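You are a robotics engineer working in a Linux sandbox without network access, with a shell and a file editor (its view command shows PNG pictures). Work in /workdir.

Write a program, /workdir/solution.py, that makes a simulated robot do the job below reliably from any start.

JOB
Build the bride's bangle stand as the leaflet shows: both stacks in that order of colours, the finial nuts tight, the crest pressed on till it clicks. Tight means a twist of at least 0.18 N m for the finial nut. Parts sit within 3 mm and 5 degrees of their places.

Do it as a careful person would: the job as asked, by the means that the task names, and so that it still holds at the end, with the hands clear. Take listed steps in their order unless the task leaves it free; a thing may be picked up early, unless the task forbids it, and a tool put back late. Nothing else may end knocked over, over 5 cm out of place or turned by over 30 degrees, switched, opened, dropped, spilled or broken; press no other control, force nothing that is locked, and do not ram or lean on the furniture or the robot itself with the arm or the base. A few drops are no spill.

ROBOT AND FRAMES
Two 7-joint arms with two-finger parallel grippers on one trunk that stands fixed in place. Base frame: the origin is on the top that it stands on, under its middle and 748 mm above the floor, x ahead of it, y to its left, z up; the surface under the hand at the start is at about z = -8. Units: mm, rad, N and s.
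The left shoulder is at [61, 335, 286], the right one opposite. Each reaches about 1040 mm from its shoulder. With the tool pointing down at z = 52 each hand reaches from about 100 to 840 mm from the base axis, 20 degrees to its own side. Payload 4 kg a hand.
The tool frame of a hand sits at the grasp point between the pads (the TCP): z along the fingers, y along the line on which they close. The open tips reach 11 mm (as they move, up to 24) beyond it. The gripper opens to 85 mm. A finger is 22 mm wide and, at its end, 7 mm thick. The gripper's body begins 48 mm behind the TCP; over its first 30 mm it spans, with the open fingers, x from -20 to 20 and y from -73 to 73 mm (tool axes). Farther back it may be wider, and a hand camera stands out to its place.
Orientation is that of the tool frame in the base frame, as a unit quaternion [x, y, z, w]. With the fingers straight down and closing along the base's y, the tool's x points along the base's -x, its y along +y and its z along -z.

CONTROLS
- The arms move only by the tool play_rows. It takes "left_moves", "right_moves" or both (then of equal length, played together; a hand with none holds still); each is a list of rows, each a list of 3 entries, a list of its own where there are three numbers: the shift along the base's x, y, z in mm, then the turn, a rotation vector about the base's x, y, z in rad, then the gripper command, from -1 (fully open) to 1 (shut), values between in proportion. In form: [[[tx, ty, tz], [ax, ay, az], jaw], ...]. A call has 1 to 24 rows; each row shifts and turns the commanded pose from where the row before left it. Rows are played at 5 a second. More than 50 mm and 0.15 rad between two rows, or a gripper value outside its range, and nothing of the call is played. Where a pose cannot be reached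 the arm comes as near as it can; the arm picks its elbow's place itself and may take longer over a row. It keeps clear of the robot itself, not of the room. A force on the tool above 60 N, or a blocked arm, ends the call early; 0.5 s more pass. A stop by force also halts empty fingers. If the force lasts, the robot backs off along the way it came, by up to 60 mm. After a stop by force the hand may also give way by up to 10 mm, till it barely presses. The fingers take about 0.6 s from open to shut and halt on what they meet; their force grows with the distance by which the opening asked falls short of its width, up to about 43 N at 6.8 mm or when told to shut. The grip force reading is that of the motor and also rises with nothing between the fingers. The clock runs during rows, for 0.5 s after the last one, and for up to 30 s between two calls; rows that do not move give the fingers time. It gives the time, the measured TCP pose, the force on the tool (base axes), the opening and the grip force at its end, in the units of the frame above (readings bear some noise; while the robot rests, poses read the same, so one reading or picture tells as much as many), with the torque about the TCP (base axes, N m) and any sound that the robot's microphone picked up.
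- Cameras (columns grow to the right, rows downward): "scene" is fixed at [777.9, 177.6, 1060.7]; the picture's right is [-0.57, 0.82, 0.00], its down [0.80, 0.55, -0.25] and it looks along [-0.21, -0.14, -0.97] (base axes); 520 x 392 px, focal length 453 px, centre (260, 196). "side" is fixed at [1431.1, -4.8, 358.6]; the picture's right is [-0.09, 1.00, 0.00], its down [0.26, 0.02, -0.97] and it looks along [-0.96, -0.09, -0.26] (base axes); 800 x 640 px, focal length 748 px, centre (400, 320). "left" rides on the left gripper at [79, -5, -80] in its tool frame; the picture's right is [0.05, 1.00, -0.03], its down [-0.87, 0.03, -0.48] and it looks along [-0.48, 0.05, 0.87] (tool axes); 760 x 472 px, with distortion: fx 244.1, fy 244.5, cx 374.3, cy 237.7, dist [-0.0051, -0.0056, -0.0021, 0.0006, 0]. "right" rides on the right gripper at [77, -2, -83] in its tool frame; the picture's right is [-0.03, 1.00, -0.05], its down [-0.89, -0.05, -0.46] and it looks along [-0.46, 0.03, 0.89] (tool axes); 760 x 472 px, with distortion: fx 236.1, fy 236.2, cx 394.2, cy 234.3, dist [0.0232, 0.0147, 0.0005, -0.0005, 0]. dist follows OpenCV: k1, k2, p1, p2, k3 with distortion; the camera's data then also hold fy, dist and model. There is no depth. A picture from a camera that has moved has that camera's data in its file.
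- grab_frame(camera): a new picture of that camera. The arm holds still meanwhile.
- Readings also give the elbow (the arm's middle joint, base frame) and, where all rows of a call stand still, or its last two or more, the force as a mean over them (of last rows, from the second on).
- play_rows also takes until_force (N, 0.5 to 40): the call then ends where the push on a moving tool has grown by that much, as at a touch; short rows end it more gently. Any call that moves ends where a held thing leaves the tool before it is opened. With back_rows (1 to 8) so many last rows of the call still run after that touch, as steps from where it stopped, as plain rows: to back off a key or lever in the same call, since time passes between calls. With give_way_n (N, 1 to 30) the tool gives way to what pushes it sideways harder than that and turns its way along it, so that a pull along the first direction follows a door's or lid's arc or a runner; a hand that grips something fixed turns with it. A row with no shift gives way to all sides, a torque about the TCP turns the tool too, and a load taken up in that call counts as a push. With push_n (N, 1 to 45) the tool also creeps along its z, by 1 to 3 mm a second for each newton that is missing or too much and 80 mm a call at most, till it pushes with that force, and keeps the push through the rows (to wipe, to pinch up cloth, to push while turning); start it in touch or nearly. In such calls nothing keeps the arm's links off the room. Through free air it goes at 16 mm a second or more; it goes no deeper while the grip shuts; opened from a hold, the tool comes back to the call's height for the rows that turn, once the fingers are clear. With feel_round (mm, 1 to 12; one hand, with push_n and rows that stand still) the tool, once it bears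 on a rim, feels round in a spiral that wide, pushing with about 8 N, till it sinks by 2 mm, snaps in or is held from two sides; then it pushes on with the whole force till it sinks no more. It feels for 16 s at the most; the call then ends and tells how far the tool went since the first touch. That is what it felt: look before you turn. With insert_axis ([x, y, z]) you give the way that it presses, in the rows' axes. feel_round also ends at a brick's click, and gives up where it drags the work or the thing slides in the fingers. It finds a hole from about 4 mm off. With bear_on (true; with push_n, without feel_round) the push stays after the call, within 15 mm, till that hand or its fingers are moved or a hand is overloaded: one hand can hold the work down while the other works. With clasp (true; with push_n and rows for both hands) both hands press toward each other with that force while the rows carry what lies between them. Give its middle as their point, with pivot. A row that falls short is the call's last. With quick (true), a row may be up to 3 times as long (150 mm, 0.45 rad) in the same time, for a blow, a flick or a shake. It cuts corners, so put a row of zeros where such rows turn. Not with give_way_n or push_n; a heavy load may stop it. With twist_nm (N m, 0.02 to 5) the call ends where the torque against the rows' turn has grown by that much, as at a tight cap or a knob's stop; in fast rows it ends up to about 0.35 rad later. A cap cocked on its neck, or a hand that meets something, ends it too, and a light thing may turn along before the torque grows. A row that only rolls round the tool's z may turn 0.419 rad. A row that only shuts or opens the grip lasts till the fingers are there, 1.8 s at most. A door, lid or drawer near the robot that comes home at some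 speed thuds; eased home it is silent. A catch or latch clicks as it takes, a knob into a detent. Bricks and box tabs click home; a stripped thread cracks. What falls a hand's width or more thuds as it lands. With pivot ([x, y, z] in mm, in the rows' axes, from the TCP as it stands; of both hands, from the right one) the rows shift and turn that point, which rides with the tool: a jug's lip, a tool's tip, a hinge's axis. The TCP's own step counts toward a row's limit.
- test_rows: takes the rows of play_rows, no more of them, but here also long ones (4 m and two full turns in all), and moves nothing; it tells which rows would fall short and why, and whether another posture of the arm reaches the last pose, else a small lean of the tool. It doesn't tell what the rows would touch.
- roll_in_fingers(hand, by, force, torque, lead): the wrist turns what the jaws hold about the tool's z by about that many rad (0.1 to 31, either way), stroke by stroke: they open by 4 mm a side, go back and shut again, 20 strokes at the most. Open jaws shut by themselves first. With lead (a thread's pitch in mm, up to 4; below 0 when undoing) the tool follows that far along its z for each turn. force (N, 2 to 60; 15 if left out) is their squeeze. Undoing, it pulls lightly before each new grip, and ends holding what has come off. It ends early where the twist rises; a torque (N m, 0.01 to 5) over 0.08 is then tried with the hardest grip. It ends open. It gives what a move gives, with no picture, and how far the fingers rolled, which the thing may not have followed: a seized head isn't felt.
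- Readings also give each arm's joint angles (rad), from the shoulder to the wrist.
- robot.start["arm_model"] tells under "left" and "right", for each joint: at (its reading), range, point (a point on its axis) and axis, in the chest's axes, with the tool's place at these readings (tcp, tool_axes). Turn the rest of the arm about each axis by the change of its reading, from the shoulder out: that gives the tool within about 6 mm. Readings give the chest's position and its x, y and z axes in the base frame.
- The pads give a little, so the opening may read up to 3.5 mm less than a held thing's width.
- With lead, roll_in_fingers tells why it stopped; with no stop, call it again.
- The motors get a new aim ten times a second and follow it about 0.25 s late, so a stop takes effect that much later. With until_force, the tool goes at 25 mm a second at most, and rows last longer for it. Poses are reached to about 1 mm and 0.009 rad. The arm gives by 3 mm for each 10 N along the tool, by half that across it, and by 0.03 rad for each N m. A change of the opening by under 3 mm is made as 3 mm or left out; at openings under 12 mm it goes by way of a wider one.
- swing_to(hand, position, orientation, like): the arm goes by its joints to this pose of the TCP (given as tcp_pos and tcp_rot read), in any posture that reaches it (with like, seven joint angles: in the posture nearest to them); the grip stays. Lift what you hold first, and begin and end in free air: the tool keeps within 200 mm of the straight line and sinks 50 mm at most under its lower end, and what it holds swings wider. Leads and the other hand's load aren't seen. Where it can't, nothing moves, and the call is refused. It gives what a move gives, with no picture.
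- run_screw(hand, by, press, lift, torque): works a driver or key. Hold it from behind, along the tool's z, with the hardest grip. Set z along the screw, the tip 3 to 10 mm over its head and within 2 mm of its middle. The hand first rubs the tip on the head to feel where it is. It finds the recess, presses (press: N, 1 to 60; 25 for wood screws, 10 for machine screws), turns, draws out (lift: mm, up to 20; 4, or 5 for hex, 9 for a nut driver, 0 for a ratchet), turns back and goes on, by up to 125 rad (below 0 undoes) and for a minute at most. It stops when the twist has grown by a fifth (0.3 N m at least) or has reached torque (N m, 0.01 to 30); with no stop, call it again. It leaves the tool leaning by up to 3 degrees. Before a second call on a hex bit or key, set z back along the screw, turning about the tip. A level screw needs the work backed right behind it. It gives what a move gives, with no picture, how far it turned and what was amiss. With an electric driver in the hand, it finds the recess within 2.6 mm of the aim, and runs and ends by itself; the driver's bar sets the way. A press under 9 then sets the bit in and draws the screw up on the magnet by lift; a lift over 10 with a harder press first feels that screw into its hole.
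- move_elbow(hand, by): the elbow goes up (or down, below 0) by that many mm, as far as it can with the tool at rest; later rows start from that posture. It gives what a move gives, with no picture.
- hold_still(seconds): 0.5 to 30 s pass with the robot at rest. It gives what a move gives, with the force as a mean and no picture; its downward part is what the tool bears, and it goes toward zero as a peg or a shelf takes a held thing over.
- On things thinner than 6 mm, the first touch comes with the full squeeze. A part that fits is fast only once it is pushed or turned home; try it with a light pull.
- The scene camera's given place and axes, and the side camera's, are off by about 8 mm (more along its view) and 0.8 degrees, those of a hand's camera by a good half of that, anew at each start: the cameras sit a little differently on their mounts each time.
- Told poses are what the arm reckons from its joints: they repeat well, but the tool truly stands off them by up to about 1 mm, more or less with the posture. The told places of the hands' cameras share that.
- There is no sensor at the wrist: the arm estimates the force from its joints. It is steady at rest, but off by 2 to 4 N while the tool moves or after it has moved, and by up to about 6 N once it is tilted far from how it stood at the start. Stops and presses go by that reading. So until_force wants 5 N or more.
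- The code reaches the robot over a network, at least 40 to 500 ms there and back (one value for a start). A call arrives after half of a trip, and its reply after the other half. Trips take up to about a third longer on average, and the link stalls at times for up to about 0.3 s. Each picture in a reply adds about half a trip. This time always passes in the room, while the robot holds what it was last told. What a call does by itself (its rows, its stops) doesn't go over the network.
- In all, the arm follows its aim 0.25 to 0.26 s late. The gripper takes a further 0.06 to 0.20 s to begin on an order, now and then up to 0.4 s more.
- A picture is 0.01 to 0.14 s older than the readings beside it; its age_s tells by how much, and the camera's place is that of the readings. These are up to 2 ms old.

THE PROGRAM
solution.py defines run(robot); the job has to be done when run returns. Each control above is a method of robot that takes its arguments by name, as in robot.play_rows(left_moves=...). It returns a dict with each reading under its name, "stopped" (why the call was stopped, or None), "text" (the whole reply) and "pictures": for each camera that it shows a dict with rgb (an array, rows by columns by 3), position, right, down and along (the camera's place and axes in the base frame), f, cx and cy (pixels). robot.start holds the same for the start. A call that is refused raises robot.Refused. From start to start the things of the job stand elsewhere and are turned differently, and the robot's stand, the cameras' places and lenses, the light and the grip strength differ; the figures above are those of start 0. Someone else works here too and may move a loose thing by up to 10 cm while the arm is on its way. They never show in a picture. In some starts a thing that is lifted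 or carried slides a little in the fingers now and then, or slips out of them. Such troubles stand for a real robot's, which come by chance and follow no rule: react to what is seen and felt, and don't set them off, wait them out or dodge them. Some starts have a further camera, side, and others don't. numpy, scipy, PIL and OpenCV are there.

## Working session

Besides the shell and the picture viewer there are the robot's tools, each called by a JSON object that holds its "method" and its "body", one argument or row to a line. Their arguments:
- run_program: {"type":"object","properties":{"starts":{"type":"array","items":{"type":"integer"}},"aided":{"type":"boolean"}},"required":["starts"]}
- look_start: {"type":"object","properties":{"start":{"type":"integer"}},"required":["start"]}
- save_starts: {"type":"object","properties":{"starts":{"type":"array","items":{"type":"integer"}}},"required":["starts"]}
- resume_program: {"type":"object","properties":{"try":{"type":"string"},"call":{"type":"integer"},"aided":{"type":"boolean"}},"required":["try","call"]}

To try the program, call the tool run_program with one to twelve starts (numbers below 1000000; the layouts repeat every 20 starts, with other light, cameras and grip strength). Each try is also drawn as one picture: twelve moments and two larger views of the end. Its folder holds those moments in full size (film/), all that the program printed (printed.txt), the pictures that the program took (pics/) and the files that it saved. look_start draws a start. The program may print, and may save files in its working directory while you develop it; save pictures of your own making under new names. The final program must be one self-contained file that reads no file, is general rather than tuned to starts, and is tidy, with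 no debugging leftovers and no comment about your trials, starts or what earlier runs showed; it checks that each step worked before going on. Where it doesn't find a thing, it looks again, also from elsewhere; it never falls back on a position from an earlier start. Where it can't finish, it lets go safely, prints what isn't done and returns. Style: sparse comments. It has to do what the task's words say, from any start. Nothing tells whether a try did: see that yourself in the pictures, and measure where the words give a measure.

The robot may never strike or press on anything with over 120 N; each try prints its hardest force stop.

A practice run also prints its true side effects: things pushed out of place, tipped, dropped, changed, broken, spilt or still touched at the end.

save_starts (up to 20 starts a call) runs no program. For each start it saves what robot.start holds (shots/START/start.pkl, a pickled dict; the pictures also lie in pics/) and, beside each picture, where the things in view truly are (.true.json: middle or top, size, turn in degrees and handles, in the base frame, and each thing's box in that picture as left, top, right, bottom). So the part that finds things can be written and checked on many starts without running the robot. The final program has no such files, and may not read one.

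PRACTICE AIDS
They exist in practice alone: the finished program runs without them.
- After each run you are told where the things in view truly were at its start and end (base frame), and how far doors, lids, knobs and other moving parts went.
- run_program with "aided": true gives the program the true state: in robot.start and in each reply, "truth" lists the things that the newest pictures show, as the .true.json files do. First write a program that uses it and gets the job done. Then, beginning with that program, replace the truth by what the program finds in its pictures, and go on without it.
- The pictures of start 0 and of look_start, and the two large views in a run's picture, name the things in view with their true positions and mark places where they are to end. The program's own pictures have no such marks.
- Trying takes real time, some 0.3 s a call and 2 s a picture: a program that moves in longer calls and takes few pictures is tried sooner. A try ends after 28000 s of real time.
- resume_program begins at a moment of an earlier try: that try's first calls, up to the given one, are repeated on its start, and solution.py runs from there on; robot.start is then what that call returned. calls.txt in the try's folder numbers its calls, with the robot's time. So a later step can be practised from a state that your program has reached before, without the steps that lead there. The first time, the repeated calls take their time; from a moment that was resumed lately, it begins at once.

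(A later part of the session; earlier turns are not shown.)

```bash
cd /workdir && cat src/k_job.py src/z_main.py
```

```text
# ---------------------------------------------------------------- the job

TRIES = 14
POSTS = (-POST_OFFSET, POST_OFFSET)
THREAD_PITCH, THREAD_RUN = 1.0, 4.8
STROKE = 2.8
TWIST_ASKED, TWIST_AIM = 0.18, 0.26


class Job(Handler):
    def __init__(self, robot):
        super().__init__(robot)
        self.order = []
        self.rolled = dict.fromkeys(POSTS, 0.0)

    def seat(self, x, z, entry, **options):
        s = self.scene.size
        return Seat(self.scene.base, pose((s * x, 0, s * z)), s * entry + 7, **options)

    def stands(self, thing):
        """Where a nut or the crest can be stood upright, to be taken from above."""
        if thing.kind == "nut":
            return self.resting_seats(thing, UPRIGHT)
        s = self.scene.size
        holders = [Seat(holder, pose(s * HOLDER_HEIGHT * EZ), s * PIN_LENGTH + 7) for holder in self.scene.of("holder")]
        return holders or [self.seat(0, BAR_TOP + 2, PIN_LENGTH, pitch=180)]

    def fetch(self, kind, seat):
        """Picks up a part of the kind in a grasp that serves for the seat."""
        scene = self.scene

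        def remoteness(thing):
            across = (thing.p - scene.base.p)[1] * self.cell.active.side < 0 and scene.base.distance(thing.middle[None])[0] > 50
            return norm((thing.p - scene.base.p)[:2]) + 150 * across - 500 * (kind == "nut" and thing.axis[2] > 0.9)

        for helped in range(4):
            if not scene.loose(kind):
                self.cell.seek(kind)
            things = sorted(scene.loose(kind), key=remoteness)
            goals = {thing: self.stands(thing) if kind in ("nut", "crest") and thing.axis[2] < 0.97 else [seat] for thing in things}
            moves = (self.plan(thing, goals[thing]) for thing in things)
            move = next((move for move in moves if move and (helped or move.cost < AWKWARD or scene.is_caught(move.thing))), None)
            if not move:
                log("   REARRANGE", kind) #DEV
                thing = self.inspect(things[0], None)[0]
                direct = self.plan(thing, goals[things[0]])
                move = direct if direct and direct.cost < AWKWARD else cheapest([direct, self.rearrange(thing, goals[things[0]])])
            if not move:
                self.drag_clear(thing)
            elif (move := self.take(move)).seat is seat:
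                return move
            else:
                self.set_down(move)
            self.cell.seek_missing()
        raise Trouble(f"the {NAMES[kind]} cannot be grasped")

    def fit_part(self, kind, seat, push_home):
        """Fetches a part, works it into the seat with push_home, lets go and looks that it sits."""
        for thing in self.scene.loose(kind):
            if kind != "crest" and max(gap(thing.T, seat.nearest(thing.T))) < 3:
                return self.confirm(thing, seat)
        move = self.fetch(kind, seat)
        arm = move.arm
        try:
            for _ in range(3):
                tool, weight = self.bring(move), -arm.reading("wrist_force")[2]
                if push_home(arm, tool, seat) or self.holds_fast(arm, weight):
                    break
                log("   NOT HOME") #DEV
                arm.rise(tool[2, 3] + seat.entry + 15 - arm.T[2, 3], 6)
            else:
                raise Trouble(f"the {NAMES[kind]} does not go into its place")
        except Slipped:
            log("   SLIPPED", move.thing.middle) #DEV
            self.withdraw(arm)
            miss = norm((move.thing.p - seat.T[:3, 3])[:2])
            if kind == "crest" or miss > 150 or (miss > 45 and not self.sits(move.thing, seat)):
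                raise
        else:
            self.release(arm)
        self.confirm(move.thing, seat)

    def slide_on_posts(self, arm, tool, seat):
        """Lowers a bored part over the post's tip, feeling for it if it bears on the tip, and on down."""
        if self.lower(arm, shifted(tool, max(seat.entry - 25, 5) * EZ), 2.5) > 2.5:
            self.feel_for_hole(arm)
        return self.lower(arm, pose((*arm.T[:2, 3], tool[2, 3] + 0.5), tool[:3, :3]), 5) < 5

    def slide_on_roll(self, arm, tool, seat):
        """Takes a bangle as far down its roll as the hand has room; it slides the rest."""
        early = lowest_release(tool[None], hand_spheres(arm.width + 3), self.cell.obstacles(), seat)[0][0]
        log("   early", early) #DEV
        return self.lower(arm, shifted(tool, (early + 1) * EZ), 5) < 10

    def set_on_thread(self, arm, tool, seat):
        if self.lower(arm, shifted(tool, -3 * EZ), 2) > 5:
            self.feel_for_hole(arm)
        return arm.T[2, 3] - tool[2, 3] < 2.5

    def press_in(self, arm, tool, seat):
        """Presses the crest's pin into the bar, harder and harder, till it clicks."""
        self.cell.sounds = ""
        if self.lower(arm, shifted(tool, -EZ), 1.5) > 6.5:
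            self.feel_for_hole(arm)
        for force in (15, 25, 35, 45, 45):
            if self.cell.heard("snap", "click") or arm.T[2, 3] - tool[2, 3] > 5.5:
                break
            arm.play([STILL] * 7, push_n=force)
            log("   press", force, (arm.T - tool)[:3, 3]) #DEV
        return self.cell.heard("snap", "click")

    def fit_roll(self, x):
        self.fit_part("roll", self.seat(x, PLATE_TOP + ROLL_LENGTH / 2, POST_TOP - PLATE_TOP), self.slide_on_posts)

    def fit_bangle(self, x, layer):
        colour = self.order[layer]
        floor = PLATE_TOP + sum(RING_HEIGHT[below] for below in self.order[:layer])
        self.fit_part(colour, self.seat(x, floor + RING_HEIGHT[colour] / 2, POST_TOP - floor, slide=60.0), self.slide_on_roll)

    def fit_bar(self):
        seat = self.seat(0, BAR_TOP - BAR_HALF[2], POST_TOP - PLATE_TOP - ROLL_LENGTH, pitch=180)
        self.fit_part("bar", seat, self.slide_on_posts)

    def fit_crest(self):
        self.fit_part("crest", self.seat(0, BAR_TOP, PIN_LENGTH, pitch=180), self.press_in)

    def fit_nut(self, x):
        seat = self.seat(x, BAR_TOP, 40, wound_up=True)
        if not self.nut_on(seat):
            self.rolled[x] = 0.0
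            start = self.seat(x, BAR_TOP + THREAD_RUN, POST_TOP - BAR_TOP - THREAD_RUN)
            self.fit_part("nut", start, self.set_on_thread)
        nut = self.nut_on(seat)
        arm, tool = self.reach_round(nut, seat)
        if not self.run_down(arm, tool, x):
            self.scene.mislay(nut)
            raise Trouble("the finial nut has come off its post")
        tight = self.tighten(arm, tool)
        self.withdraw(arm)
        if self.cell.heard("crack"):
            raise Trouble("a thread has cracked")
        if not tight:
            raise Trouble("the finial nut does not get tight")
        self.confirm(nut, seat)

    def nut_on(self, seat):
        return next((part for part in self.scene.fitted if part.kind == "nut" and gap(part.T, seat.T)[0] < 20), None)

    def reach_round(self, nut, seat):
        """Brings open fingers above a started nut. Returns the arm and the tool pose for the nut run down."""
        def can_roll(arm, tool, q):
            qs = arm.chain.follow(q, [tool @ pose(R=rotmat(a * EZ)) for a in np.linspace(0, STROKE, 12)])
            return arm.passable(qs, self.scene.of("leaflet", "robot"), 10)

        width, ways = grasps(nut, np.eye(4), self.scene.size)[0]
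        hold, others = inv(ways[0][1]), [thing for thing in self.scene.things if thing is not nut]
        options = [(cost + (arm is not self.cell.active), arm, tool, q) for arm in self.cell.arms
                   for cost, tool, q in zip(*landings(arm, seat, hold, width, others))
                   if np.isfinite(cost) and can_roll(arm, tool, q)]
        if not options:
            raise NoWay("the finial nut is out of reach")
        _, arm, tool, q = min(options, key=lambda option: option[0])
        self.cell.use(arm)
        arm.opening = 60.0
        hover = shifted(tool, seat.entry * EZ)
        arm.travel(shifted(hover, 15 * EZ), q)
        views = [self.cell.look_aside(arm, hover, nut.p)]
        arm.travel(hover, q)
        self.cell.track_base(views + [arm.look()], arm)
        tool = seat.tool(hold, tool)
        arm.opening = width + 13
        arm.travel(shifted(tool, seat.entry * EZ), q)
        if self.lower(arm, shifted(tool, THREAD_RUN * EZ), 5) > 3:
            raise Trouble("the fingers met something beside the finial nut")
        return arm, tool

    def run_down(self, arm, tool, x):
        """Spins the nut down its thread till the twist rises; False if the fingers find no nut."""
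        def roll(by):
            reply = self.cell.call("roll_in_fingers", hand=arm.name, by=by, torque=0.07, lead=float(np.sign(by)) * THREAD_PITCH)
            self.rolled[x] += np.sign(by) * abs(reply["fingers rolled"])
            log("   rolled", self.rolled[x], (arm.T - tool)[:3, 3], arm.q, arm.width) #DEV
            return reply

        whole = 2 * np.pi * THREAD_RUN / THREAD_PITCH
        for _ in range(round(2 * whole / STROKE)):
            arm.move(shifted(tool, THREAD_RUN * max(1 - self.rolled[x] / whole, 0) * EZ), 0.5)
            reply = roll(STROKE)
            if arm.width < 2 * NUT_RADIUS:
                return False
            if reply["stopped"] and self.rolled[x] > 0.7 * whole:
                break
            if reply["stopped"] and reply["fingers rolled"] < 1:
                roll(-STROKE / 2)
                arm.set_jaws(arm.opening)
        return True

    def tighten(self, arm, tool):
        """Turns the nut on in small steps, bearing down to keep the base from turning, till the twist is enough."""
        def twist():
            return arm.reading("ft_torque")[2]

        loose, most = arm.opening, 0.0
        for _ in range(4):
            arm.move(tool, 0.5)
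            arm.set_jaws(0)
            twists = [twist()]
            while len(twists) < 7 or (len(twists) < 12 and twists[-1] - twists[0] < TWIST_AIM):
                centring = np.append((tool - arm.T)[:2, 3] / 2, 0)
                arm.play([(centring, -0.04 * EZ)] * 2 + [STILL] * 2, push_n=7)
                twists.append(twist())
            arm.set_jaws(loose)
            # The reading drifts while the arm moves; its fall on letting go is the true twist.
            most = max(most, twists[-1] - twist())
            log("   twist", np.array(twists), "fall", twists[-1] - twist()) #DEV
            if most > TWIST_AIM:
                break
        return most > TWIST_ASKED

    def find_parts(self):
        self.scene.forget()
        self.order = self.cell.read_leaflet(self.cell.survey())
        log(self.order, {k: len(self.scene.of(k)) for k in WANTED}, self.scene.size) #DEV

    def steps(self):
        yield "finding the parts", self.find_parts
        for n, x in enumerate(POSTS, 1):
            yield f"velvet roll {n}", functools.partial(self.fit_roll, x)
        for layer, (n, x) in itertools.product(range(len(LEAFLET_ICONS)), enumerate(POSTS, 1)):
            yield f"bangle {layer + 1} of stack {n}", functools.partial(self.fit_bangle, x, layer)
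        yield "cross bar", self.fit_bar
        for n, x in enumerate(POSTS, 1):
            yield f"finial nut {n}", functools.partial(self.fit_nut, x)
        yield "crest", self.fit_crest

    def attempt(self, step):
        for left in range(TRIES - 1, -1, -1):
            try:
                if left < TRIES - 1:
                    self.recover()
                self.cell.seek_missing()
                return step()
            except Trouble:
                log("   TROUBLE", traceback.format_exc(limit=-3).replace("\n", " ")[-330:]); print(_D['calls'], traceback.format_exc().splitlines()[-1][11:100]) #DEV
                if not left:
                    raise

    def finish(self):
        """Empties the hands and takes them clear."""
        for arm in sorted(self.cell.arms, key=lambda arm: arm is not self.cell.active):
            with contextlib.suppress(Trouble):
                if arm.load or arm.width > arm.opening + 2:
                    self.recover()
            with contextlib.suppress(Trouble):
                if arm.load:
                    self.lower(arm, pose((*arm.T[:2, 3], self.scene.level), arm.T[:3, :3]), 5)
                    self.release(arm)
            with contextlib.suppress(Trouble):
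                if arm.T[2, 3] < OVERHEAD:
                    self.withdraw(arm)
                    self.cell.park(arm)

    def save(self, k): #DEV
        c = self.cell #DEV
        pickle.dump(dict(k=k, call=_D['calls'], start=c.robot.start, state=c.state, scene=dump_scene(self.scene), order=self.order, active=c.active.name, arms=[(a.mount, a.cast, a.opening, a.hold, a.load and [t for t in self.scene.things if t.kind not in ('table', 'robot')].index(a.load)) for a in c.arms]), open(f"ck_{k}_{_D['calls']}.pkl", 'wb')) #DEV
        log("== checkpoint", k) #DEV

def restore(robot, path): #DEV
    d = pickle.load(open(path, 'rb')); now = robot.start; robot.start = d['start']; job = Job(robot); c = job.cell #DEV
    c.state.update(d['state']); c.state.update(now); load_scene(c.scene, d['scene']); job.order = d['order']; _D['calls'] = d['call']; job.k0 = d['k'] #DEV
    for a, (a.mount, a.cast, a.opening, a.hold, i) in zip(c.arms, d['arms']): #DEV
        a.load = None if i is None else [t for t in c.scene.things if t.kind not in ('table', 'robot')][i] #DEV
        if a.name == d['active']: c.active = a #DEV
    return job #DEV


def run(robot):
    robot = Spy(robot) #DEV
    job = Job(robot)
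    steps = list(job.steps())
    try:
        while steps:
            len(steps) < 19 and job.save(18 - len(steps)); log("==", steps[0][0]) #DEV
            job.attempt(steps[0][1])
            steps.pop(0)
        print("The bangle stand is built.")
    except Trouble as trouble:
        print(f"Stopped because {trouble}. Not done: {', '.join(name for name, _ in steps)}.")
    except Exception: log(traceback.format_exc()); print(traceback.format_exc()[-400:]) #DEV
    finally:
        job.finish()
    log("END", len(steps), time.process_time(), resource.getrusage(0).ru_maxrss) #DEV
```

```bash
cd /workdir && cat src/j_handling.py
```

```text
# ---------------------------------------------------------------- handling parts

TOUCH = 7.0
SQUEEZE = 8.0
AWKWARD = 9.0
HOVER = {"roll": 62.0, "ring": 50.0, "bar": 55.0, "nut": 45.0, "crest": 50.0}
LIFT = {"roll": 125.0, "ring": 34.0, "bar": 30.0, "nut": 30.0, "crest": 30.0}
LAID_DOWN = {"roll": LYING, "nut": LYING, "crest": turn(EX, 97)}
LEANING = {"ring": [turn(EX, 25), turn(EX, 55)], "bar": [turn(EX, 55), turn(EY, 62)], "roll": [turn(EX, 65)],
           "nut": [turn(EX, 115)], "crest": [turn(EX, 70), turn(EX, 125)]}


def cheapest(moves):
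    return min(filter(None, moves), key=lambda move: move.cost, default=None)


class Handler:
    """Picks parts up and puts them down."""

    def __init__(self, robot):
        self.cell = Cell(robot)
        self.scene = self.cell.scene
        self.shunned = []
        self.move = None

    def plan(self, thing, seats, views=()):
        return cheapest(plan_move(self.cell, thing, seat, views, self.shunned) for seat in seats)

    def resting_seats(self, thing, turns, **options):
        """Seats on free ground for the thing, turned in each of these ways."""
        scene, seats = self.scene, []
        for R in turns:
            corners = thing.body.edges[:, :3] @ R.T
            for spot in scene.free_spots(thing, norm(corners[:, :2]).max()):
                seats.append(Seat(scene.table, pose(spot - scene.table.p - corners[:, 2].min() * EZ, R), 15.0, **options))
        return seats

    def inspect(self, thing, move):
        """Looks at the thing and its neighbours from close by. Returns it, as it is now, and the views."""
        cell, kind, middle = self.cell, thing.kind, thing.middle
        if move:
            arm, hover = move.arm, shifted(move.take, HOVER[family(kind)] * EZ)
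            cell.use(arm)
            arm.opening = max(move.opening, 60.0)
            views = [cell.look_aside(arm, hover, middle)]
            arm.travel(hover, move.take_posture)
            views.append(arm.look())
        else:
            views = cell.observe(middle, 150, 3)
        self.scene.update(views, middle)
        found = min(self.scene.loose(kind), key=lambda other: norm(other.middle - middle), default=None)
        if found is None or norm(found.middle - middle) > 30:
            raise Trouble(f"the {NAMES[kind]} is not where it was")
        return found, views

    def take(self, move):
        """Looks closely at the move's part and picks it up. Returns the move as it then is."""
        for _ in range(3):
            first = move
            try:
                thing, views = self.inspect(move.thing, move)
            except NoWay:
                self.shunned.append(move.take)
                raise
            move = self.plan(thing, [move.seat], views)
            if not move:
                raise Trouble(f"there is no room to grasp the {NAMES[thing.kind]}")
            if move.arm is first.arm and gap(move.take, first.take)[1] < 45:
                break
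        log("   plan", thing.kind, move.arm.name, "cost", move.cost, "slack", move.opening - move.width, "take", move.take[:3, 3], move.take[:3, 1], angle(move.take[:3, 2], -EZ), "leave", move.leave[:3, 3], angle(move.leave[:3, 2], -EZ), "q", move.take_posture, move.leave_posture) #DEV
        self.shunned.append(move.take)
        self.grip(move)
        self.shunned.pop()
        return move

    def grip(self, move):
        arm, thing, kind = move.arm, move.thing, family(move.thing.kind)
        self.cell.use(arm)
        hover = shifted(move.take, HOVER[kind] * EZ)
        if max(gap(arm.T, hover)) > 6:
            arm.travel(hover, move.take_posture)
        arm.opening = move.opening
        top = apply(thing.T, thing.body.skin)[:, 2].max() - apply(move.take, hand_spheres(move.opening)[:, :3])[:, 2].min()
        arm.move(shifted(move.take, min(top + 8, HOVER[kind]) * EZ), 0.7, step=20, rest=1)
        if self.lower(arm, move.take, 4) > 3:
            raise Trouble(f"the fingers met something beside the {NAMES[thing.kind]}")
        arm.set_jaws(move.width - SQUEEZE)
        log("   grip", thing.kind, move.width, arm.width, arm.reading("grip_force"), (arm.T - move.take)[:3, 3], arm.reading("wrist_force")) #DEV
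        if not max(move.width - 5, 2.6) < arm.width < move.width + 2.5:
            arm.set_jaws(move.opening)
            raise Trouble(f"the fingers did not close on the {NAMES[thing.kind]}")
        self.move = move
        arm.load, arm.hold = thing, inv(arm.T) @ move.take @ move.hold
        arm.hold[1, 3] = move.hold[1, 3]
        lift = max(LIFT[kind], self.scene.is_caught(thing) * (self.scene.size * POST_TOP + 12 - self.scene.foot(thing)))
        arm.rise(lift, lift / 4)

    def bring(self, move):
        """Carries the load to just above its seat and lines it up. Returns the tool pose that seats it."""
        arm, seat, scene = move.arm, move.seat, self.scene
        for _ in range(3):
            before = seat.T
            hover = shifted(seat.tool(arm.hold, move.leave), (seat.entry + 8) * EZ)
            arm.travel(shifted(hover, 14 * EZ), move.leave_posture)
            if seat.anchor is scene.table:
                arm.look()
                break
            target = before[:3, 3].copy()
            if seat.anchor is scene.base:
                target[2] = scene.level + scene.size * (BAR_TOP if scene.fitted else 70)
            views = [self.cell.look_aside(arm, hover, target)]
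            arm.travel(hover, move.leave_posture)
            views.append(arm.look())
            if seat.anchor is scene.base:
                self.cell.track_base(views, arm)
            else:
                fit(seat.anchor, views, SHIFT, self.cell.obstacles(), stiffness=(0.02, 0.02, 0.3))
                if not scene.looks_right(seat.anchor, views):
                    scene.mislay(seat.anchor)
                    raise Trouble("the crest's holder is not where it was")
            if gap(seat.T, before)[0] < 10:
                break
        tool = seat.tool(arm.hold, arm.T)
        arm.move(shifted(tool, seat.entry * EZ), 0.5)
        return tool

    def lower(self, arm, tool, step):
        """Goes down to the tool pose till something is touched. Returns the height that is left."""
        arm.line(tool, step=step, until_force=TOUCH)
        log("   lower", (arm.T - tool)[:3, 3], arm.reading("wrist_force"), arm.width) #DEV
        return arm.T[2, 3] - tool[2, 3]

    def feel_for_hole(self, arm, width=4):
        arm.play([STILL] * 3, push_n=8, feel_round=width, insert_axis=[0, 0, -1])
        log("   FEEL", [l for l in self.cell.state["text"].splitlines() if "went" in l]) #DEV

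    def holds_fast(self, arm, weight):
        """Whether a light pull on the load takes more than its weight. If so the hand goes back."""
        here = arm.T
        arm.move(shifted(here, 5 * EZ), 1.0, step=3)
        fast = -arm.reading("wrist_force")[2] > weight + TOUCH
        log("   pull", arm.reading("wrist_force")[2], weight) #DEV
        if fast:
            arm.move(here, 0.5, step=2)
        return fast

    def release(self, arm, topples=False):
        """Lets go and rises till the fingers are above the part and what it sits on."""
        thing, arm.load = arm.load, None
        thing.T = arm.T @ arm.hold
        arm.set_jaws(max(arm.width + 10, 20))
        if topples:
            self.scene.mislay(thing)
            arm.travel(arm.T @ pose(-1.2 * thing.reach * EZ))
        self.withdraw(arm)

    def withdraw(self, arm):
        tips = apply(arm.T, hand_spheres(arm.opening)[:, :3])
        lowest = tips[tips[:, 2].argmin()]
        tops = [apply(thing.T, thing.body.skin)[:, 2].max() for thing in self.scene.of("base", *WANTED)
                if norm((thing.middle - lowest)[:2]) < thing.reach + 40]
        arm.rise(max(max(tops, default=0) + 18 - lowest[2], 20))

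    def set_down(self, move):
        """Puts the load on the ground or into its holder."""
        arm, seat = move.arm, move.seat
        tool, socket = self.bring(move), seat.anchor is not self.scene.table
        if self.lower(arm, shifted(tool, -3 * EZ), 2) > 8 and socket:
            self.feel_for_hole(arm, 6)
        self.release(arm, seat.topples)
        if socket:
            move.thing.T = seat.nearest(move.thing.T)

    def put_aside(self, arm):
        """Puts the load on free ground."""
        thing = arm.load
        for turns, topples in ((UPRIGHT + [LAID_DOWN.get(thing.kind, np.eye(3))], False), (LEANING[family(thing.kind)], True)):
            moves = []
            for seat in self.resting_seats(thing, turns[thing.kind == "crest":], topples=topples):
                cost, tools, q = landings(arm, seat, arm.hold, arm.width, self.cell.obstacles())
                k = np.argmin(cost + 0.2 * norm((q - arm.q) * JOINT_EFFORT))
                if np.isfinite(cost[k]):
                    moves.append(replace(self.move, cost=cost[k], seat=seat, leave=tools[k], leave_posture=q[k]))
            if moves:
                return self.set_down(cheapest(moves))
        raise NoWay(f"there is no place to put the {NAMES[thing.kind]} down")

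    def rearrange(self, thing, seats):
        """A move after which the thing is easier to take to one of the seats: of itself, else of a neighbour."""
        def attitude(thing):
            return LAID_DOWN.get(thing.kind, np.eye(3)) if thing.kind == "crest" or abs(thing.axis[2]) < 0.8 else np.eye(3)

        here, options = thing.T, []
        for rest in self.resting_seats(thing, yaws(60, first=attitude(thing)), pitch=360):
            thing.T = rest.T
            onward = self.plan(thing, seats[:2])
            thing.T = here
            if onward:
                options.append((onward.cost, rest))
        for _, rest in sorted(options, key=lambda option: option[0])[:8]:
            if move := self.plan(thing, [rest]):
                return move
        for R in LEANING[family(thing.kind)]:
            if move := self.plan(thing, self.resting_seats(thing, [R], topples=True)):
                return move
        if move := self.plan(thing, self.resting_seats(thing, [thing.T[:3, :3]])):
            return move
        neighbours = [other for other in self.scene.loose(*LOOSE) if other is not thing
                      and norm(other.middle - thing.middle) < other.reach + thing.reach + 20]
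        return cheapest(self.plan(other, self.resting_seats(other, [attitude(other)])) for other in neighbours)

    def drag_clear(self, thing):
        """Draws a thing that cannot be grasped into the open, under the shut finger tips."""
        arm, tool, q, shift = plan_drag(self.cell, thing)
        log("   DRAG", thing.kind, thing.middle, shift, angle(tool[:3, 2], -EZ)) #DEV
        self.cell.use(arm)
        arm.set_jaws(0)
        arm.travel(shifted(tool, 50 * EZ), q)
        if self.lower(arm, shifted(tool, -4 * EZ), 2.5) < 14:
            n, bearing = round(norm(shift) / 5), {"push_n": TOUCH} if self.cell.state["stopped"] else {}
            arm.play([STILL] * 3 + [(shift / n, np.zeros(3))] * n, **bearing)
            log("   dragged", arm.reading("wrist_force")) #DEV
            thing.T = shifted(thing.T, shift)
        self.withdraw(arm)
        arm.opening = 60.0
        self.scene.mislay(thing)

    def sits(self, thing, seat, strictness=1.0):
        """Looks whether the thing, which is not in the scene, sits in the seat. If so it joins the fitted parts."""
        scene, arm, views = self.scene, self.cell.active, []
        seated = Thing(thing.kind, thing.body, seat.nearest(thing.T))
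        arm.opening = max(arm.opening, 60.0)
        for turns in ([arm.T[:3, :3]], None, None):
            views.append(self.cell.look_at(seated.middle, 165, [view.eye for view in views], arm, turns, spread=(38, 60)))
            trial = replace(seated)
            fit(trial, views, FREEDOM.get(thing.kind, ROUND), scene.things, stiffness=0.4)
            log("   sits", trial.quality, trial.middle - seated.middle, gap(trial.T, seated.T)[1]) #DEV
            in_place = norm(trial.middle - seated.middle) < 3.5 and gap(trial.T, seated.T)[1] < 5
            if scene.looks_right(trial, views, strictness) and in_place:
                thing.T = seated.T
                scene.things.append(thing)
                scene.fitted.append(thing)
                scene.missing = [other for other in scene.missing if other is not thing]
                return True
        return False

    def confirm(self, thing, seat):
        """Makes sure that a part which left the fingers at its seat sits there."""
        cell, scene = self.cell, self.scene
        if thing in scene.things:
            scene.mislay(thing)
        if self.sits(thing, seat):
            return
        known = len(scene.of(thing.kind))
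        cell.track_base(cell.observe(scene.base.p + 60 * EZ, 220, 3, spread=(20, 50)), cell.active)
        if self.sits(thing, seat):
            return
        cell.seek_missing()
        if len(scene.of(thing.kind)) > known or not self.sits(thing, seat, 0.5):
            raise Trouble(f"the {NAMES[thing.kind]} does not sit in its place")

    def recover(self):
        """Gets the working hand free and empty after something went wrong."""
        arm = self.cell.active
        if not arm.load and arm.width > arm.opening + 2:
            arm.set_jaws(arm.width + 10)
        if arm.T[2, 3] < OVERHEAD:
            self.withdraw(arm)
        if arm.load:
            self.put_aside(arm)
```

```bash
cd /workdir && cat src/f_scene.py
```

```text
# ---------------------------------------------------------------- finding things

class Plan:
    """Several views merged into one from straight above, sharp at one level."""

    def __init__(self, views, level, low, high, step, tall=()):
        self.low, self.step, self.level = np.array(low, float), step, level
        self.eye = np.array([450.0, 0.0, 1e5])
        x, y = np.meshgrid(np.arange(low[0], high[0], 4 * step), np.arange(low[1], high[1], 4 * step))
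        coarse = np.stack([x + 1.5 * step, y + 1.5 * step, np.full_like(x, level)], -1)
        total, weight = 0.0, 1e-12
        for view in views:
            clear = view.open.copy()
            for thing in tall:
                for solid in thing.body.solids:
                    view.blot(clear, apply(thing.T, solid.corners()))
            fade = np.minimum(cv2.distanceTransform(np.pad(clear[1:-1, 1:-1], 1), cv2.DIST_L2, 3) / 25, 1) ** 3
            distance = norm(coarse - view.eye)
            worth = ((view.eye[2] - level) / distance) ** 10 * (300 / distance) ** 3
            maps = cv2.resize(np.dstack([view.project(coarse), worth]).astype(np.float32), None, fx=4, fy=4)
            colours, seen = view.sample(maps[..., :2], np.dstack([np.log(view.rgb + np.float32(10)), fade]))
            share = (colours[..., 3] * seen * maps[..., 2])[..., None]
            total, weight = total + share * (colours[..., :3] - view.cast), weight + share
        self.rgb = np.clip(np.exp(total / weight) - 10, 0, 255).astype(np.float32)
        self.open = cv2.erode((weight[..., 0] > 1e-5).astype(np.uint8), np.ones((5, 5)))
        self.evidence = None

    def project(self, points):
        return (np.asarray(points)[..., :2] - self.low) / self.step

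    def sample(self, pixels, image=None):
        return None, np.ones(pixels.shape[:2], bool)

    def place(self, pixels):
        return np.asarray(pixels) * self.step + self.low

    def footprint(self, things, margin):
        mask = np.zeros(self.open.shape, np.uint8)
        for thing in things:
            for solid in thing.body.solids:
                hull = cv2.convexHull(np.round(self.project(apply(thing.T, solid.corners()))).astype(np.int32))
                if thing.kind not in COLOURS:
                    cv2.fillConvexPoly(mask, hull, 1)
                cv2.polylines(mask, [hull], True, 1, max(1, round(2 * margin / self.step)))
        return mask > 0

    def outside(self, corners):
        return cv2.fillConvexPoly(np.ones_like(self.open), np.round(self.project(corners)).astype(np.int32), 0) > 0

    def sweep(self, body, turns, likely, count, least):
        """The poses, best first, at which the outline of the body shows; likely weighs the places."""
        if self.evidence is None:
            t = structure(self)
            self.evidence = []
            for nx, ny, _ in circle(16)[:8] @ turn(EZ, 11.25):
                across = np.maximum(t @ np.float32([nx * nx, 2 * nx * ny, ny * ny]), 0)
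                evidence = edge_evidence(np.sqrt(across), across / (t[..., 0] + t[..., 2] + 1e-6)) * self.open
                self.evidence.append(np.pad(cv2.GaussianBlur(evidence, (0, 0), 0.7), 130))
        rows, columns = self.open.shape
        best, which = np.zeros((rows, columns), np.float32), np.zeros((rows, columns), int)
        middle = (body.bounds.low + body.bounds.high) / 2
        for k, R in enumerate(turns):
            thing = Thing("", body, pose(np.append(self.low, 0) - R @ middle, R))
            points, runs, lengths = outline(thing, self, most=int(np.clip(1.5 * thing.reach, 36, 140)))
            pixels, normals = on_picture(self, thing.T, points, runs)
            bins = np.round(np.arctan2(normals[:, 1], normals[:, 0]) * 8 / np.pi).astype(int) % 8
            score = np.zeros_like(best)
            for (u, v), b, length in zip(np.round(pixels).astype(int) + 130, bins, lengths):
                cv2.scaleAdd(self.evidence[b][v:v + rows, u:u + columns], float(length), score, score)
            which[score > best] = k
            np.maximum(best, score, best)
        best *= likely
        poses = []
        while len(poses) < count and best.max() > least:
            v, u = np.unravel_index(best.argmax(), best.shape)
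            R = turns[which[v, u]]
            poses.append(pose(np.append(self.place((u, v)), self.level) - R @ middle, R))
            cv2.circle(best, (int(u), int(v)), round(15 / self.step), 0, -1)
        return poses


def hues(rgb, cast=0.0):
    """Log ratios of red to green and of green to blue, and log brightness."""
    c = np.log(np.asarray(rgb, np.float32) + 10) - cast
    return np.stack([c[..., 0] - c[..., 1], c[..., 1] - c[..., 2], c[..., 1]], -1)


def from_felt(h):
    return (h - hues(FELT)) * np.float32([1, 1, 0.3])


def is_velvet(h):
    warm, yellow = h[..., 0], h[..., 1]
    return (yellow < -0.14) & (warm - yellow > 0.3) & (warm + yellow < 0.25)


def is_brass(h):
    return (h[..., 1] > 0.2) & (h[..., 1] > h[..., 0])


def hues_at(thing, spots, normals, views, others):
    """Hues of the spots on the thing, from each view that they face and that shows them."""
    found = [np.zeros((0, 3))]
    for view in views:
        points = apply(thing.T, spots[np.sum(normals * unit(apply(inv(thing.T), view.eye) - spots), 1) > 0.3])
        for other in in_the_way(thing, [view], others):
            points = points[~hidden(points, view.eye, other, 3.0)]
        if len(points):
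            colours, seen = view.sample(view.project(points)[None])
            found.append(hues(colours[seen], view.cast))
    return np.concatenate(found)


def surface_hues(thing, views, others):
    """Hues of spots spread over the thing's visible faces."""
    edges = thing.body.edges[::len(thing.body.edges) // 400 + 1]
    normals = edges[:, 6:9] + edges[:, 9:12]
    return hues_at(thing, edges[:, :3] - (4.0 if thing.kind == "bar" else 0.6) * normals, normals, views, others)


def bangle_colours(h, lit=4.6):
    """For each bangle colour, which hues are of it. White is brighter than lit."""
    warm, yellow = h[..., 0], h[..., 1]
    red = (warm > 0.3) & (warm > yellow + 0.2) & ~is_velvet(h)
    green = (warm < -0.12) & (yellow > 0.05)
    gold = (yellow > 0.2) & (warm > 0.05) & ~red
    return {"gold": gold, "red": red, "white": ~(red | green | gold) & (h[..., 2] > lit), "green": green}


def colour_name(h):
    """The bangle colour that most of the hues speak for, and their share."""
    shares = np.sum(list(bangle_colours(h).values()), 1) * [1, 1, 0.7, 1] / max(len(h), 1)
    return COLOURS[shares.argmax()], shares.max()


def blob_middles(cells, solid, least, count):
    """The middles of the largest clumps of solid cells."""
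    labels, _ = ndimage.label(solid, np.ones((3, 3, 3)))
    sizes = np.bincount(labels.ravel())[1:]
    return [cells[labels == k + 1].mean(0) for k in np.argsort(-sizes)[:count] if sizes[k] > least]


def best_views(point, views, count, tall=()):
    """The nearest views that show the point, from unlike directions."""
    around = point + np.vstack([12 * circle(6), np.zeros(3)])
    worth = {}
    for view in views:
        shown = view.sample(view.project(around)[None])[1][0]
        for thing in tall if shown.any() else ():
            shown &= ~hidden(around, view.eye, thing, 3.0)
        if shown.sum() >= 3:
            worth[view] = shown.mean() ** 2 / norm(view.eye - point) ** 2
    chosen = []
    while worth and len(chosen) < count:
        view = max(worth, key=worth.get)
        if len(chosen) > 1 and norm(view.eye - point) > 1.9 * norm(chosen[0].eye - point):
            break
        chosen.append(view)
        worth = {v: w * min(1, 0.3 + angle(v.eye - point, view.eye - point) / 25) for v, w in worth.items() if v is not view}
    return chosen


def best_rectangle(worth, near, half):
    """The rectangle of about that size that holds the most worth: middle, turn and half sides, in pixels."""
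    def upright(middle, degrees, reach):
        R = turn(EZ, degrees)[:2, :2]
        return R, cv2.warpAffine(worth, np.column_stack([R, middle - R @ [reach, reach]]), (2 * reach + 1,) * 2,
                                 flags=cv2.INTER_LINEAR | cv2.WARP_INVERSE_MAP)

    def rough(degrees):
        reach = int(4.2 * half.max())
        R, image = upright(near, degrees, reach)
        inner, outer = (cv2.boxFilter(image, -1, tuple((k * half).astype(int)), normalize=False) for k in (2, 2.3))
        _, best, _, at = cv2.minMaxLoc(2 * inner - outer)
        return best, near + R @ (np.array(at) - reach), degrees

    def fine(middle, degrees):
        reach = int(1.2 * half.max())
        R, image = upright(middle, degrees, reach)
        at = np.arange(-reach, reach + 1)
        total, ends = 0.0, []
        for h, rows in zip(half, (image, image.T)):
            gain = np.cumsum(rows[abs(at) < 0.9 * half.min()].sum(0))
            ends.append([np.argmax(np.where(abs(sign * at - h) < 0.27 * h, sign * gain, -np.inf)) for sign in (-1, 1)])
            total += np.diff(gain[ends[-1]])[0]
        return total, middle + R @ (at[ends].mean(1) + 0.5), degrees, np.ptp(at[ends], axis=1) / 2

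    _, middle, degrees = max(map(rough, range(0, 180, 4)), key=lambda found: found[0])
    return max((fine(middle, degrees + more) for more in span(6, 0.3)), key=lambda found: found[0])[1:]


def colour_cast(views, felt):
    """A camera's colour cast, from spots of felt."""
    seen = []
    for view in views:
        colours, shown = view.sample(view.project(felt)[None])
        seen.append(colours[shown & (unit(view.eye - felt)[:, 2] > 0.65)])
    return np.float32(np.log((np.median(np.concatenate(seen), 0) + 10) / (FELT + 10)))


def grid(*axes):
    return np.array(list(itertools.product(*axes)), float)


def span(half, step):
    return np.arange(-(half // step), half // step + 1) * step


def search(thing, views, turns, shifts, others=(), pivot=None, doubt=0.0):
    """Puts the thing where it matches best, of all turns about its middle (or the pivot) and all shifts.

    Doubt is what a millimetre of displacement counts against a match.
    """
    others = in_the_way(thing, views, others)
    start, pivot, best = thing.T, thing.middle if pivot is None else pivot, (-np.inf, None)
    for R in turns:
        thing.T = swung(start, R, pivot)
        scores = match(thing, views, shifts, others, most=60) - doubt * (norm(shifts) + 20 * norm(rotvec(R)))
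        if scores.max() > best[0]:
            best = scores.max(), shifted(thing.T, shifts[scores.argmax()])
    thing.quality, thing.T = best


def yaws(step, end=360, first=np.eye(3)):
    return [turn(EZ, a) @ first for a in np.arange(0, end, step)]


AREA = np.array([-40.0, -740.0]), np.array([980.0, 740.0])
FELT = np.array([76.0, 76.0, 83.0])
ICON_HUES = {"gold": (0.2, 0.3), "red": (0.43, -0.06), "white": (0.04, 0.09), "green": (-0.18, 0.13)}
UPRIGHT = [np.eye(3)]
LYING = turn(EX, 90)
HALF_TURN, OTHER_END = pose(R=turn(EZ, 180)), pose(R=turn(EY, 180))
LOOSE = COLOURS + ("roll", "bar", "nut", "crest")
WANTED = {"roll": 2, "ring": 12, "bar": 1, "crest": 1, "holder": 1, "nut": 2}
FREEDOM = {"bar": FREE, "crest": FREE, "holder": SHIFT, "base": LEVEL}
LEAST_QUALITY = {"ring": 0.36, "roll": 0.4, "bar": 0.3, "crest": 0.3, "holder": 0.35, "nut": 0.33, "base": 0.3}
GOOD_QUALITY = {"ring": 0.6, "roll": 0.55, "bar": 0.5, "crest": 1.0, "holder": 0.5, "nut": 1.0}
RESTING = {"ring": [(19, UPRIGHT)],
           "bar": [(25, yaws(3, 180)), (14, yaws(3, 180)), (30, yaws(3, 180, LYING))],
           "crest": [(13, yaws(12, first=turn(EX, 97))), (6, yaws(12, first=turn(EX, 97)))],
           "holder": [(16, UPRIGHT)],
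           "nut": [(19, yaws(20, first=LYING)), (19, yaws(20, first=turn(EX, 128))), (19, UPRIGHT)]}


def family(kind):
    return "ring" if kind in COLOURS else kind


def encircles(ring, roll):
    return ring.kind in COLOURS and roll.kind == "roll" and norm((ring.p - roll.p)[:2]) < 5 and abs(ring.axis[2]) > 0.99


class Scene:
    """What is known of the table and the things on it."""

    def __init__(self, shoulders):
        self.fixtures = make_fixtures(shoulders)
        self.forget()

    def forget(self):
        self.table = Thing("table", Body(Box((-2000, -2000, -200), (2000, 2000, 0))), pose((0, 0, -5)))
        self.things = [self.table] + self.fixtures
        self.base = self.leaflet = self.top = self.wood = self.bar_rests = None
        self.fitted, self.missing = [], []
        self.resize(1.02)

    @property
    def level(self):
        return self.table.p[2]

    def resize(self, size):
        self.size, self.kit = size, make_kit(size)
        for thing in self.things:
            thing.body = self.kit.get(thing.kind, thing.body)

    def of(self, *kinds):
        return [thing for thing in self.things if thing.kind in kinds or family(thing.kind) in kinds]

    def loose(self, *kinds):
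        return [thing for thing in self.of(*kinds) if thing not in self.fitted]

    def lacks(self, kind):
        return len(self.of(kind)) < (2 * PAIRS.count(kind) or WANTED[kind])

    def mislay(self, thing):
        self.things.remove(thing)
        self.fitted = [part for part in self.fitted if part is not thing]
        self.missing.append(thing)

    def screens(self, point=None):
        """The tall things that block the view (of the point)."""
        return [t for t in self.of("leaflet", "robot", "roll") if point is None or t.distance(point[None])[0] > 6]

    def views_of(self, thing, views, count=4):
        return best_views(thing.middle, views, count, self.screens(thing.middle))

    def ground(self, point):
        """Height of the table, tray or base plate under the point."""
        for thing, height in [(self.base, PLATE_TOP * self.size)] + [(tray, TRAY_HEIGHT) for tray in self.of("tray")]:
            if thing and thing.distance(np.array([[point[0], point[1], self.level + 0.6 * height]]))[0] < 0:
                return self.level + height
        return self.level

    def patrol(self):
        """Spots all over the work area, in the order of a walk."""
        spots = [apply(tray.T, 0.8 * corner) for tray in self.of("tray") for corner in tray.body.solids[0].rims[0]]
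        spots += [self.base.p + way * unit(self.leaflet.axis * [1, 1, 0]) for way in (-110, 130)]
        walk = [self.base.p]
        while spots:
            walk.append(spots.pop(norm(np.array(spots) - walk[-1]).argmin()))
        return walk[1:]

    def free_spots(self, thing, radius):
        """Flat and empty places on the trays or between them, the roomiest and nearest first."""
        spots = np.concatenate([apply(tray.T, grid(span(190, 15), span(190, 15), [0])) for tray in self.of("tray")])
        hull = cv2.convexHull(np.float32([apply(t.T, t.body.bounds.corners())[:, :2] for t in self.of("tray")]).reshape(-1, 2))
        spots = spots[polygon_distance(hull[:, 0], spots) < -radius - 12]
        edge = np.min([polygon_distance(apply(t.T, t.body.solids[0].rims[0])[:, :2], spots) for t in self.of("tray")], 0)
        spots[:, 2] = self.level + TRAY_HEIGHT * (edge < 0)
< truncated lines 321-458 >
...lt, plan.project(self.base.p), TRAY_HALF * self.size / plan.step)
            T = pose(np.append(plan.place(middle), self.level), turn(EZ, degrees))
            tray = Thing("tray", Body(Prism(rectangle(*half * plan.step + 4.5), 0, TRAY_HEIGHT)), T)
            inside = plan.footprint([tray], 1)
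            log("tray", T[:2, 3], degrees, half * plan.step / self.size, felt[inside].mean()) #DEV
            if felt[inside].mean() > 0.3:
                self.things.append(tray)
            felt[inside] = -1
        top |= plan.footprint(self.of("tray", "base"), 40)
        self.top = plan.place(cv2.convexHull(np.argwhere(top)[:, ::-1].astype(np.int32))[:, 0])

    def cells(self, low, high, top, step):
        return np.stack(np.meshgrid(np.arange(low[0], high[0], step), np.arange(low[1], high[1], step),
                                    self.level + np.arange(step, top, step), indexing="ij"), -1)

    def roll_guesses(self, views, low, high):
        cells = self.cells(low, high, 125, 9.0)
        votes, count = 0.0, 0.0
        for view in views:
            velvet = is_velvet(hues(cv2.blur(view.rgb, (3, 3)), view.cast)).astype(np.float32)
            velvet, seen = view.sample(view.project(cells.reshape(len(cells), -1, 3)), velvet)
            weight = seen / norm(cells.reshape(len(cells), -1, 3) - view.eye) ** 4
            votes, count = votes + np.stack([velvet * weight, velvet * seen]), count + weight
        solid = ((votes[0] > 0.62 * count) & (votes[1] > 1.5)).reshape(cells.shape[:3])
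        for roll in self.of("roll"):
            solid[solid] = roll.distance(cells[solid]) > 10
        lying = np.s_[:, :, 1:4]
        return ([pose(middle) for middle in blob_middles(cells, solid, 30, 4)]
                + [pose(middle, LYING) for middle in blob_middles(cells[lying], solid[lying], 30, 2)])

    def stray_bangles(self, colour, views, low, high):
        """Rough poses, however tilted, at which the views show a bangle's colour that nothing known accounts for."""
        def support(points):
            flat, total = points.reshape(len(points), -1, 3), 0.0
            for view, mask in zip(views, masks):
                votes, seen = view.sample(view.project(flat), mask)
                total = total + votes * (seen * np.minimum(260 / norm(flat - view.eye), 1) ** 4)[..., None]
            outside = clearance(points.reshape(-1, 1, 3), 0.0, [self.table, self.base] + self.fitted, 1.0) > -1.5
            return ((total[..., 0] / (total[..., 1] + 0.6)).ravel() * outside).reshape(points.shape[:-1])

        def without(view, *kinds):
            mask = view.open.copy()
            for thing in self.of("leaflet", "robot", *kinds):
                for solid in thing.body.solids:
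                    view.blot(mask, apply(thing.T, solid.corners()))
            return mask

        masks, poses = [], []
        for view in views:
            h = hues(cv2.blur(view.rgb, (2, 2)), view.cast)
            shown = bangle_colours(h)[colour] & (norm(from_felt(h) - self.wood) > 0.13) & (norm(from_felt(h)) > 0.12)
            shown &= is_brass(h) | (colour != "gold")
            shown &= cv2.erode(without(view, colour, *("nut", "crest") * (colour == "gold")), np.ones((5, 5))) > 0
            masks.append(np.float32(np.dstack([shown, shown | (without(view, "base", *WANTED) > 0)])))
        cells = self.cells(low, high, 135, 6.0)
        density = ndimage.gaussian_filter(np.maximum(support(cells) - 0.5, 0), 2.5)
        band = np.concatenate([circle(18) * (RING_RADIUS - 2) + z * EZ for z in (-4, 4)]) * self.size
        turns = UPRIGHT + [R for tilt in range(15, 91, 15) for R in yaws(12, first=turn(EX, tilt))]
        for middle in blob_middles(cells, density > max(0.5 * density.max(), 0.004), 5, 3):
            offsets = grid(*[span(60, 3)] * 3).reshape(41, 41, 41, 3)
            volume, shifts = support(middle + offsets), grid(*[span(9, 1)] * 3).astype(int)
            scores = [volume[tuple((shifts[:, None] + np.round(band @ R.T / 3).astype(int) + 20).T)].mean(0) for R in turns]
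            k, j = np.unravel_index(np.argmax(scores), np.shape(scores))
            log("   stray", colour, middle + 3 * shifts[j], turns[k][:, 2], np.max(scores), density.max()) #DEV
            if np.max(scores) > 0.3:
                poses.append(pose(middle + 3 * shifts[j], turns[k]))
        return poses

    def caught_bangles(self, colour, views):
        """Rough poses for a bangle that has fallen over a fitted roll: down on its stack, or hung on its top."""
        poses = []
        for roll in (part for part in self.fitted if part.kind == "roll"):
            stack = sum(RING_HEIGHT[part.kind] for part in self.fitted if encircles(part, roll))
            poses.append(pose((*roll.p[:2], self.level + self.size * (PLATE_TOP + stack + RING_HEIGHT[colour] / 2))))
            top = roll.p + self.size * ROLL_LENGTH / 2 * EZ
            for tilts, heights in (((0,), [RING_HEIGHT[colour] / 2]), ((22, 32, 42, 52), span(7, 2.3) - 9)):
                ring = Thing(colour, self.kit[colour], pose(top))
                turns = [R for tilt in tilts for R in yaws(12 if tilt else 360, first=turn(EX, tilt))]
                if seen := self.views_of(ring, views, 3):
                    search(ring, seen, turns, grid(span(17, 2.1), span(17, 2.1), heights))
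                    poses.append(ring.T)
        return poses

    def foot(self, thing):
        """Height of the thing's lowest point over the table."""
        return apply(thing.T, thing.body.skin)[:, 2].min() - self.level

    def examine(self, kind, T, views):
        """Fits a thing of the kind near a guessed pose; None if the pictures do not bear it out."""
        def tipped(*spans):
            return [rotmat(thing.T[:3, :3] @ w) for w in grid(*spans)]

        def search_near(turns, others=()):
            step = max(0.8, norm(views[0].eye - thing.p) / 300)
            heights = np.arange(max(-1.0 - self.foot(thing), -9), max(-self.foot(thing), 0) + 9, 2 * step)
            search(thing, views, turns, grid(span(3.5, step), span(3.5, step), heights), others)

        thing = Thing(kind, self.kit["red" if kind == "ring" else kind], T)
        views = self.views_of(thing, views)
        if len(views) < 2:
            return None
        if kind == "roll":
            turns = UPRIGHT + [R for tilt in (45, 67, 90) for R in yaws(15, 180 if tilt == 90 else 360, turn(EX, tilt))]
            turns = turns if abs(thing.axis[2]) > 0.01 else yaws(5, 180, LYING)
            thing.T = pose(thing.p)
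            search(thing, views[:3], turns, grid(span(9, 3), span(9, 3), span(16, 4)))
            search_near(tipped(span(0.15, 0.075), span(0.15, 0.075), [0]))
        elif kind in ("nut", "crest") and abs(thing.axis[2]) < 0.8:
            search_near(yaws(20 if kind == "nut" else 180))
            search_near(tipped(span(0.25, 0.25), [0], span(0.25, 0.25) if kind == "crest" else [0]))
        elif kind == "bar":
            search_near([turn(np.cross(EZ, thing.T[:3, 0]), a) for a in span(8, 4)], self.things)
        else:
            tips = span(0.12, 0.12) if abs(thing.axis[2]) < 0.99 else [0]
            search_near(tipped(tips, tips, [0]), self.things)
        if kind == "ring":
            fit(thing, views, ROUND, self.things, (3, 2.5, 2))
            thing.kind = colour_name(surface_hues(thing, views, self.things))[0]
            thing.body = self.kit[thing.kind]
        self.refit(thing, views, (3, 2.5, 2, 1.5))
        return thing if self.plausible(thing, views) else None

    def refit(self, thing, views, reaches):
        """Fits the thing freely, and takes it to stand level if that suits the views as well."""
        fit(thing, views, FREEDOM.get(thing.kind, ROUND), self.things, reaches)
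        if thing.kind == "bar" and self.shows_other_face(thing, views):
            thing.T = thing.T @ OTHER_END
            fit(thing, views, FREE, self.things, reaches)
        if abs(thing.axis[2]) > 0.95:
            free = thing.quality, thing.T
            thing.T = swung(thing.T, turn_onto(thing.axis, thing.axis * EZ), thing.middle)
            fit(thing, views, LEVEL if thing.kind in ("bar", "crest") else SHIFT, self.things, (2, 1.5))
            if thing.quality < free[0] - 0.025:
                thing.quality, thing.T = free

    def shows_other_face(self, bar, views):
        """Whether the bar's gilt flowers are on the other face than its pose says."""
        flowers = np.concatenate([circle(8) * r + x * EX for x in (-POST_OFFSET / 2, POST_OFFSET / 2) for r in (3, 5, 6.5)])
        plain, doubt = grid([-39, -11, 11, 39], span(7, 1.75), [0]), 0.0
        for view in views:
            facing = unit(view.eye - bar.p) @ bar.axis
            face = bar.T @ pose(np.sign(facing) * self.size * BAR_HALF[2] * EZ)
            (gilt, seen), (wood, shown) = (view.sample(view.project(apply(face, self.size * spots))[None]) for spots in (flowers, plain))
            if abs(facing) > 0.15 and min(seen.mean(), shown.mean()) > 0.4:
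                doubt += facing * (0.16 - (hues(gilt[seen]).mean(0) - hues(wood[shown]).mean(0))[1:].sum())
        return doubt > 0

    def overlaps(self, thing):
        solid = [other for other in self.things if other is not thing and other.kind not in GROUND]
        ring = thing.kind in COLOURS
        inner = thing.middle + (apply(thing.T, thing.body.skin) - thing.middle) * (1.0 if ring else 0.6)
        twins = [t for t in self.of(family(thing.kind)) if t is not thing and abs(t.middle[2] - thing.middle[2]) < 9]
        return (np.mean(clearance(inner[:, None], 0.0, solid, 5.0) < 0) > 0.2
                or any(norm(t.middle - thing.middle) < (45 if ring else 15) for t in twins))

    def looks_right(self, thing, views, strictness=1.0):
        kind = family(thing.kind)
        h = surface_hues(thing, views, self.things)
        log("  seen", thing.kind, thing.middle, thing.axis, "q", thing.quality, "foot", apply(thing.T, thing.body.skin)[:, 2].min() - self.level, np.median(h, 0) if len(h) else 0, colour_name(h)[1], len(views)) #DEV
        if thing.quality < strictness * LEAST_QUALITY[kind] or len(h) < 10:
            return False
        warm, yellow, _ = np.median(h, 0)
        if any(encircles(thing, part) for part in self.fitted):
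            covering = hues_at(thing, self.size * ROLL_RADIUS * circle(60), circle(60), views, self.things)
            return bangle_colours(covering, lit=4.25)[thing.kind].sum() > 0.45 * max(len(covering), 8)
        if kind == "ring":
            name, share = colour_name(h)
            return name == thing.kind and share > 0.25 and (thing.quality > 0.56 or not self.is_caught(thing))
        if kind == "roll":
            return is_velvet(h).mean() > 0.5
        if kind in ("nut", "crest"):
            return yellow > 0.17 and yellow > warm - 0.08
        return warm > 0.15 and yellow < warm + 0.15 and norm(from_felt(np.median(h, 0)) - self.wood) > 0.12

    def is_caught(self, thing):
        """Whether a loose thing hangs or lies on the fitted parts."""
        return self.foot(thing) > 12 and clearance(apply(thing.T, thing.body.skin)[None], 0.0, self.fitted)[0] < 4

    def plausible(self, thing, views):
        return self.looks_right(thing, views) and (-4.5 < self.foot(thing) < 30 or self.is_caught(thing)) and not self.overlaps(thing)

    def guesses(self, kind, views, plans, low, high, step):
        if kind == "roll":
            return self.roll_guesses(views, low, high)
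        poses = []
        for height, turns in RESTING[kind]:
            if height not in plans:
                plans.clear()
                plans[height] = Plan(views, self.level + height, low, high, step, self.screens())
            plan = plans[height]
            likely = ~plan.footprint([t for t in self.things if t.kind not in GROUND], 3) * (1 - 0.4 * plan.outside(self.top))
            if kind in ("nut", "crest"):
                h = hues(plan.rgb)
                brass = is_brass(h) & (norm(from_felt(h) - self.wood) > 0.12)
                likely *= 0.7 + 0.8 * cv2.GaussianBlur(np.float32(brass), (0, 0), 6 / step)
            if kind == "crest":
                redness = h[..., 0] - h[..., 1]
                jewel = cv2.GaussianBlur(redness, (0, 0), 2.5 / step) - ndimage.grey_opening(redness, round(15 / step))
                likely *= 1 + 1.5 * ndimage.maximum_filter(np.clip(jewel / 0.15 - 1, 0, 1), round(20 / step))
            count = max(WANTED[kind] - len(self.of(kind)), 1) + 2
            poses += plan.sweep(self.kit["red" if kind == "ring" else kind], turns, likely, count, 0.2)
        return poses

    def scan(self, views, kinds, low=AREA[0], high=AREA[1], step=1.5, hints=()):
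        """Looks for things of the kinds that are not yet accounted for."""
        def adopt(kind, poses):
            found = [thing for thing in (self.examine(kind, T, views) for T in poses) if thing]
            for thing in sorted(found, key=lambda thing: -thing.quality):
                wanted = len(self.of(kind)) < WANTED[kind] or kind == "ring" and thing.quality > GOOD_QUALITY[kind]
                if wanted and not self.overlaps(thing):
                    self.things.append(thing)

        plans = {}
        for kind in (kind for kind in WANTED if kind in kinds):
            adopt(kind, [hint.T for hint in hints if family(hint.kind) == kind] + self.guesses(kind, views, plans, low, high, step))
        for colour in COLOURS if "ring" in kinds else ():
            if self.lacks(colour):
                adopt("ring", self.caught_bangles(colour, views))
            if self.lacks(colour):
                adopt("ring", self.stray_bangles(colour, views, np.maximum(low, self.top.min(0)), np.minimum(high, self.top.max(0))))

    def update(self, views, centre):
        """Refits the loose things round the centre, and looks for those that are not where they were."""
        doubtful = []
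        for thing in self.loose(*WANTED):
            seen = self.views_of(thing, views) if norm(thing.middle - centre) < 65 + thing.reach else []
            if len(seen) > 1:
                self.refit(thing, seen, (4, 3, 2, 1.5))
                if not self.looks_right(thing, seen) or thing.quality < GOOD_QUALITY[family(thing.kind)]:
                    self.things.remove(thing)
                    doubtful.append(thing)
        self.missing += self.recover(doubtful, views, centre, 180)

    def recover(self, lost, views, centre, reach):
        """Looks for lost things round the centre, and returns those that it does not find."""
        known = len(self.things)
        self.scan(views, [family(thing.kind) for thing in lost], centre[:2] - reach, centre[:2] + reach, 1.2, lost)
        lost = list(lost)
        for found in self.things[known:]:
            alike = [thing for thing in lost if thing.kind == found.kind]
            if alike:
                lost.remove(min(alike, key=lambda thing: norm(thing.middle - found.middle)))
        return lost
```

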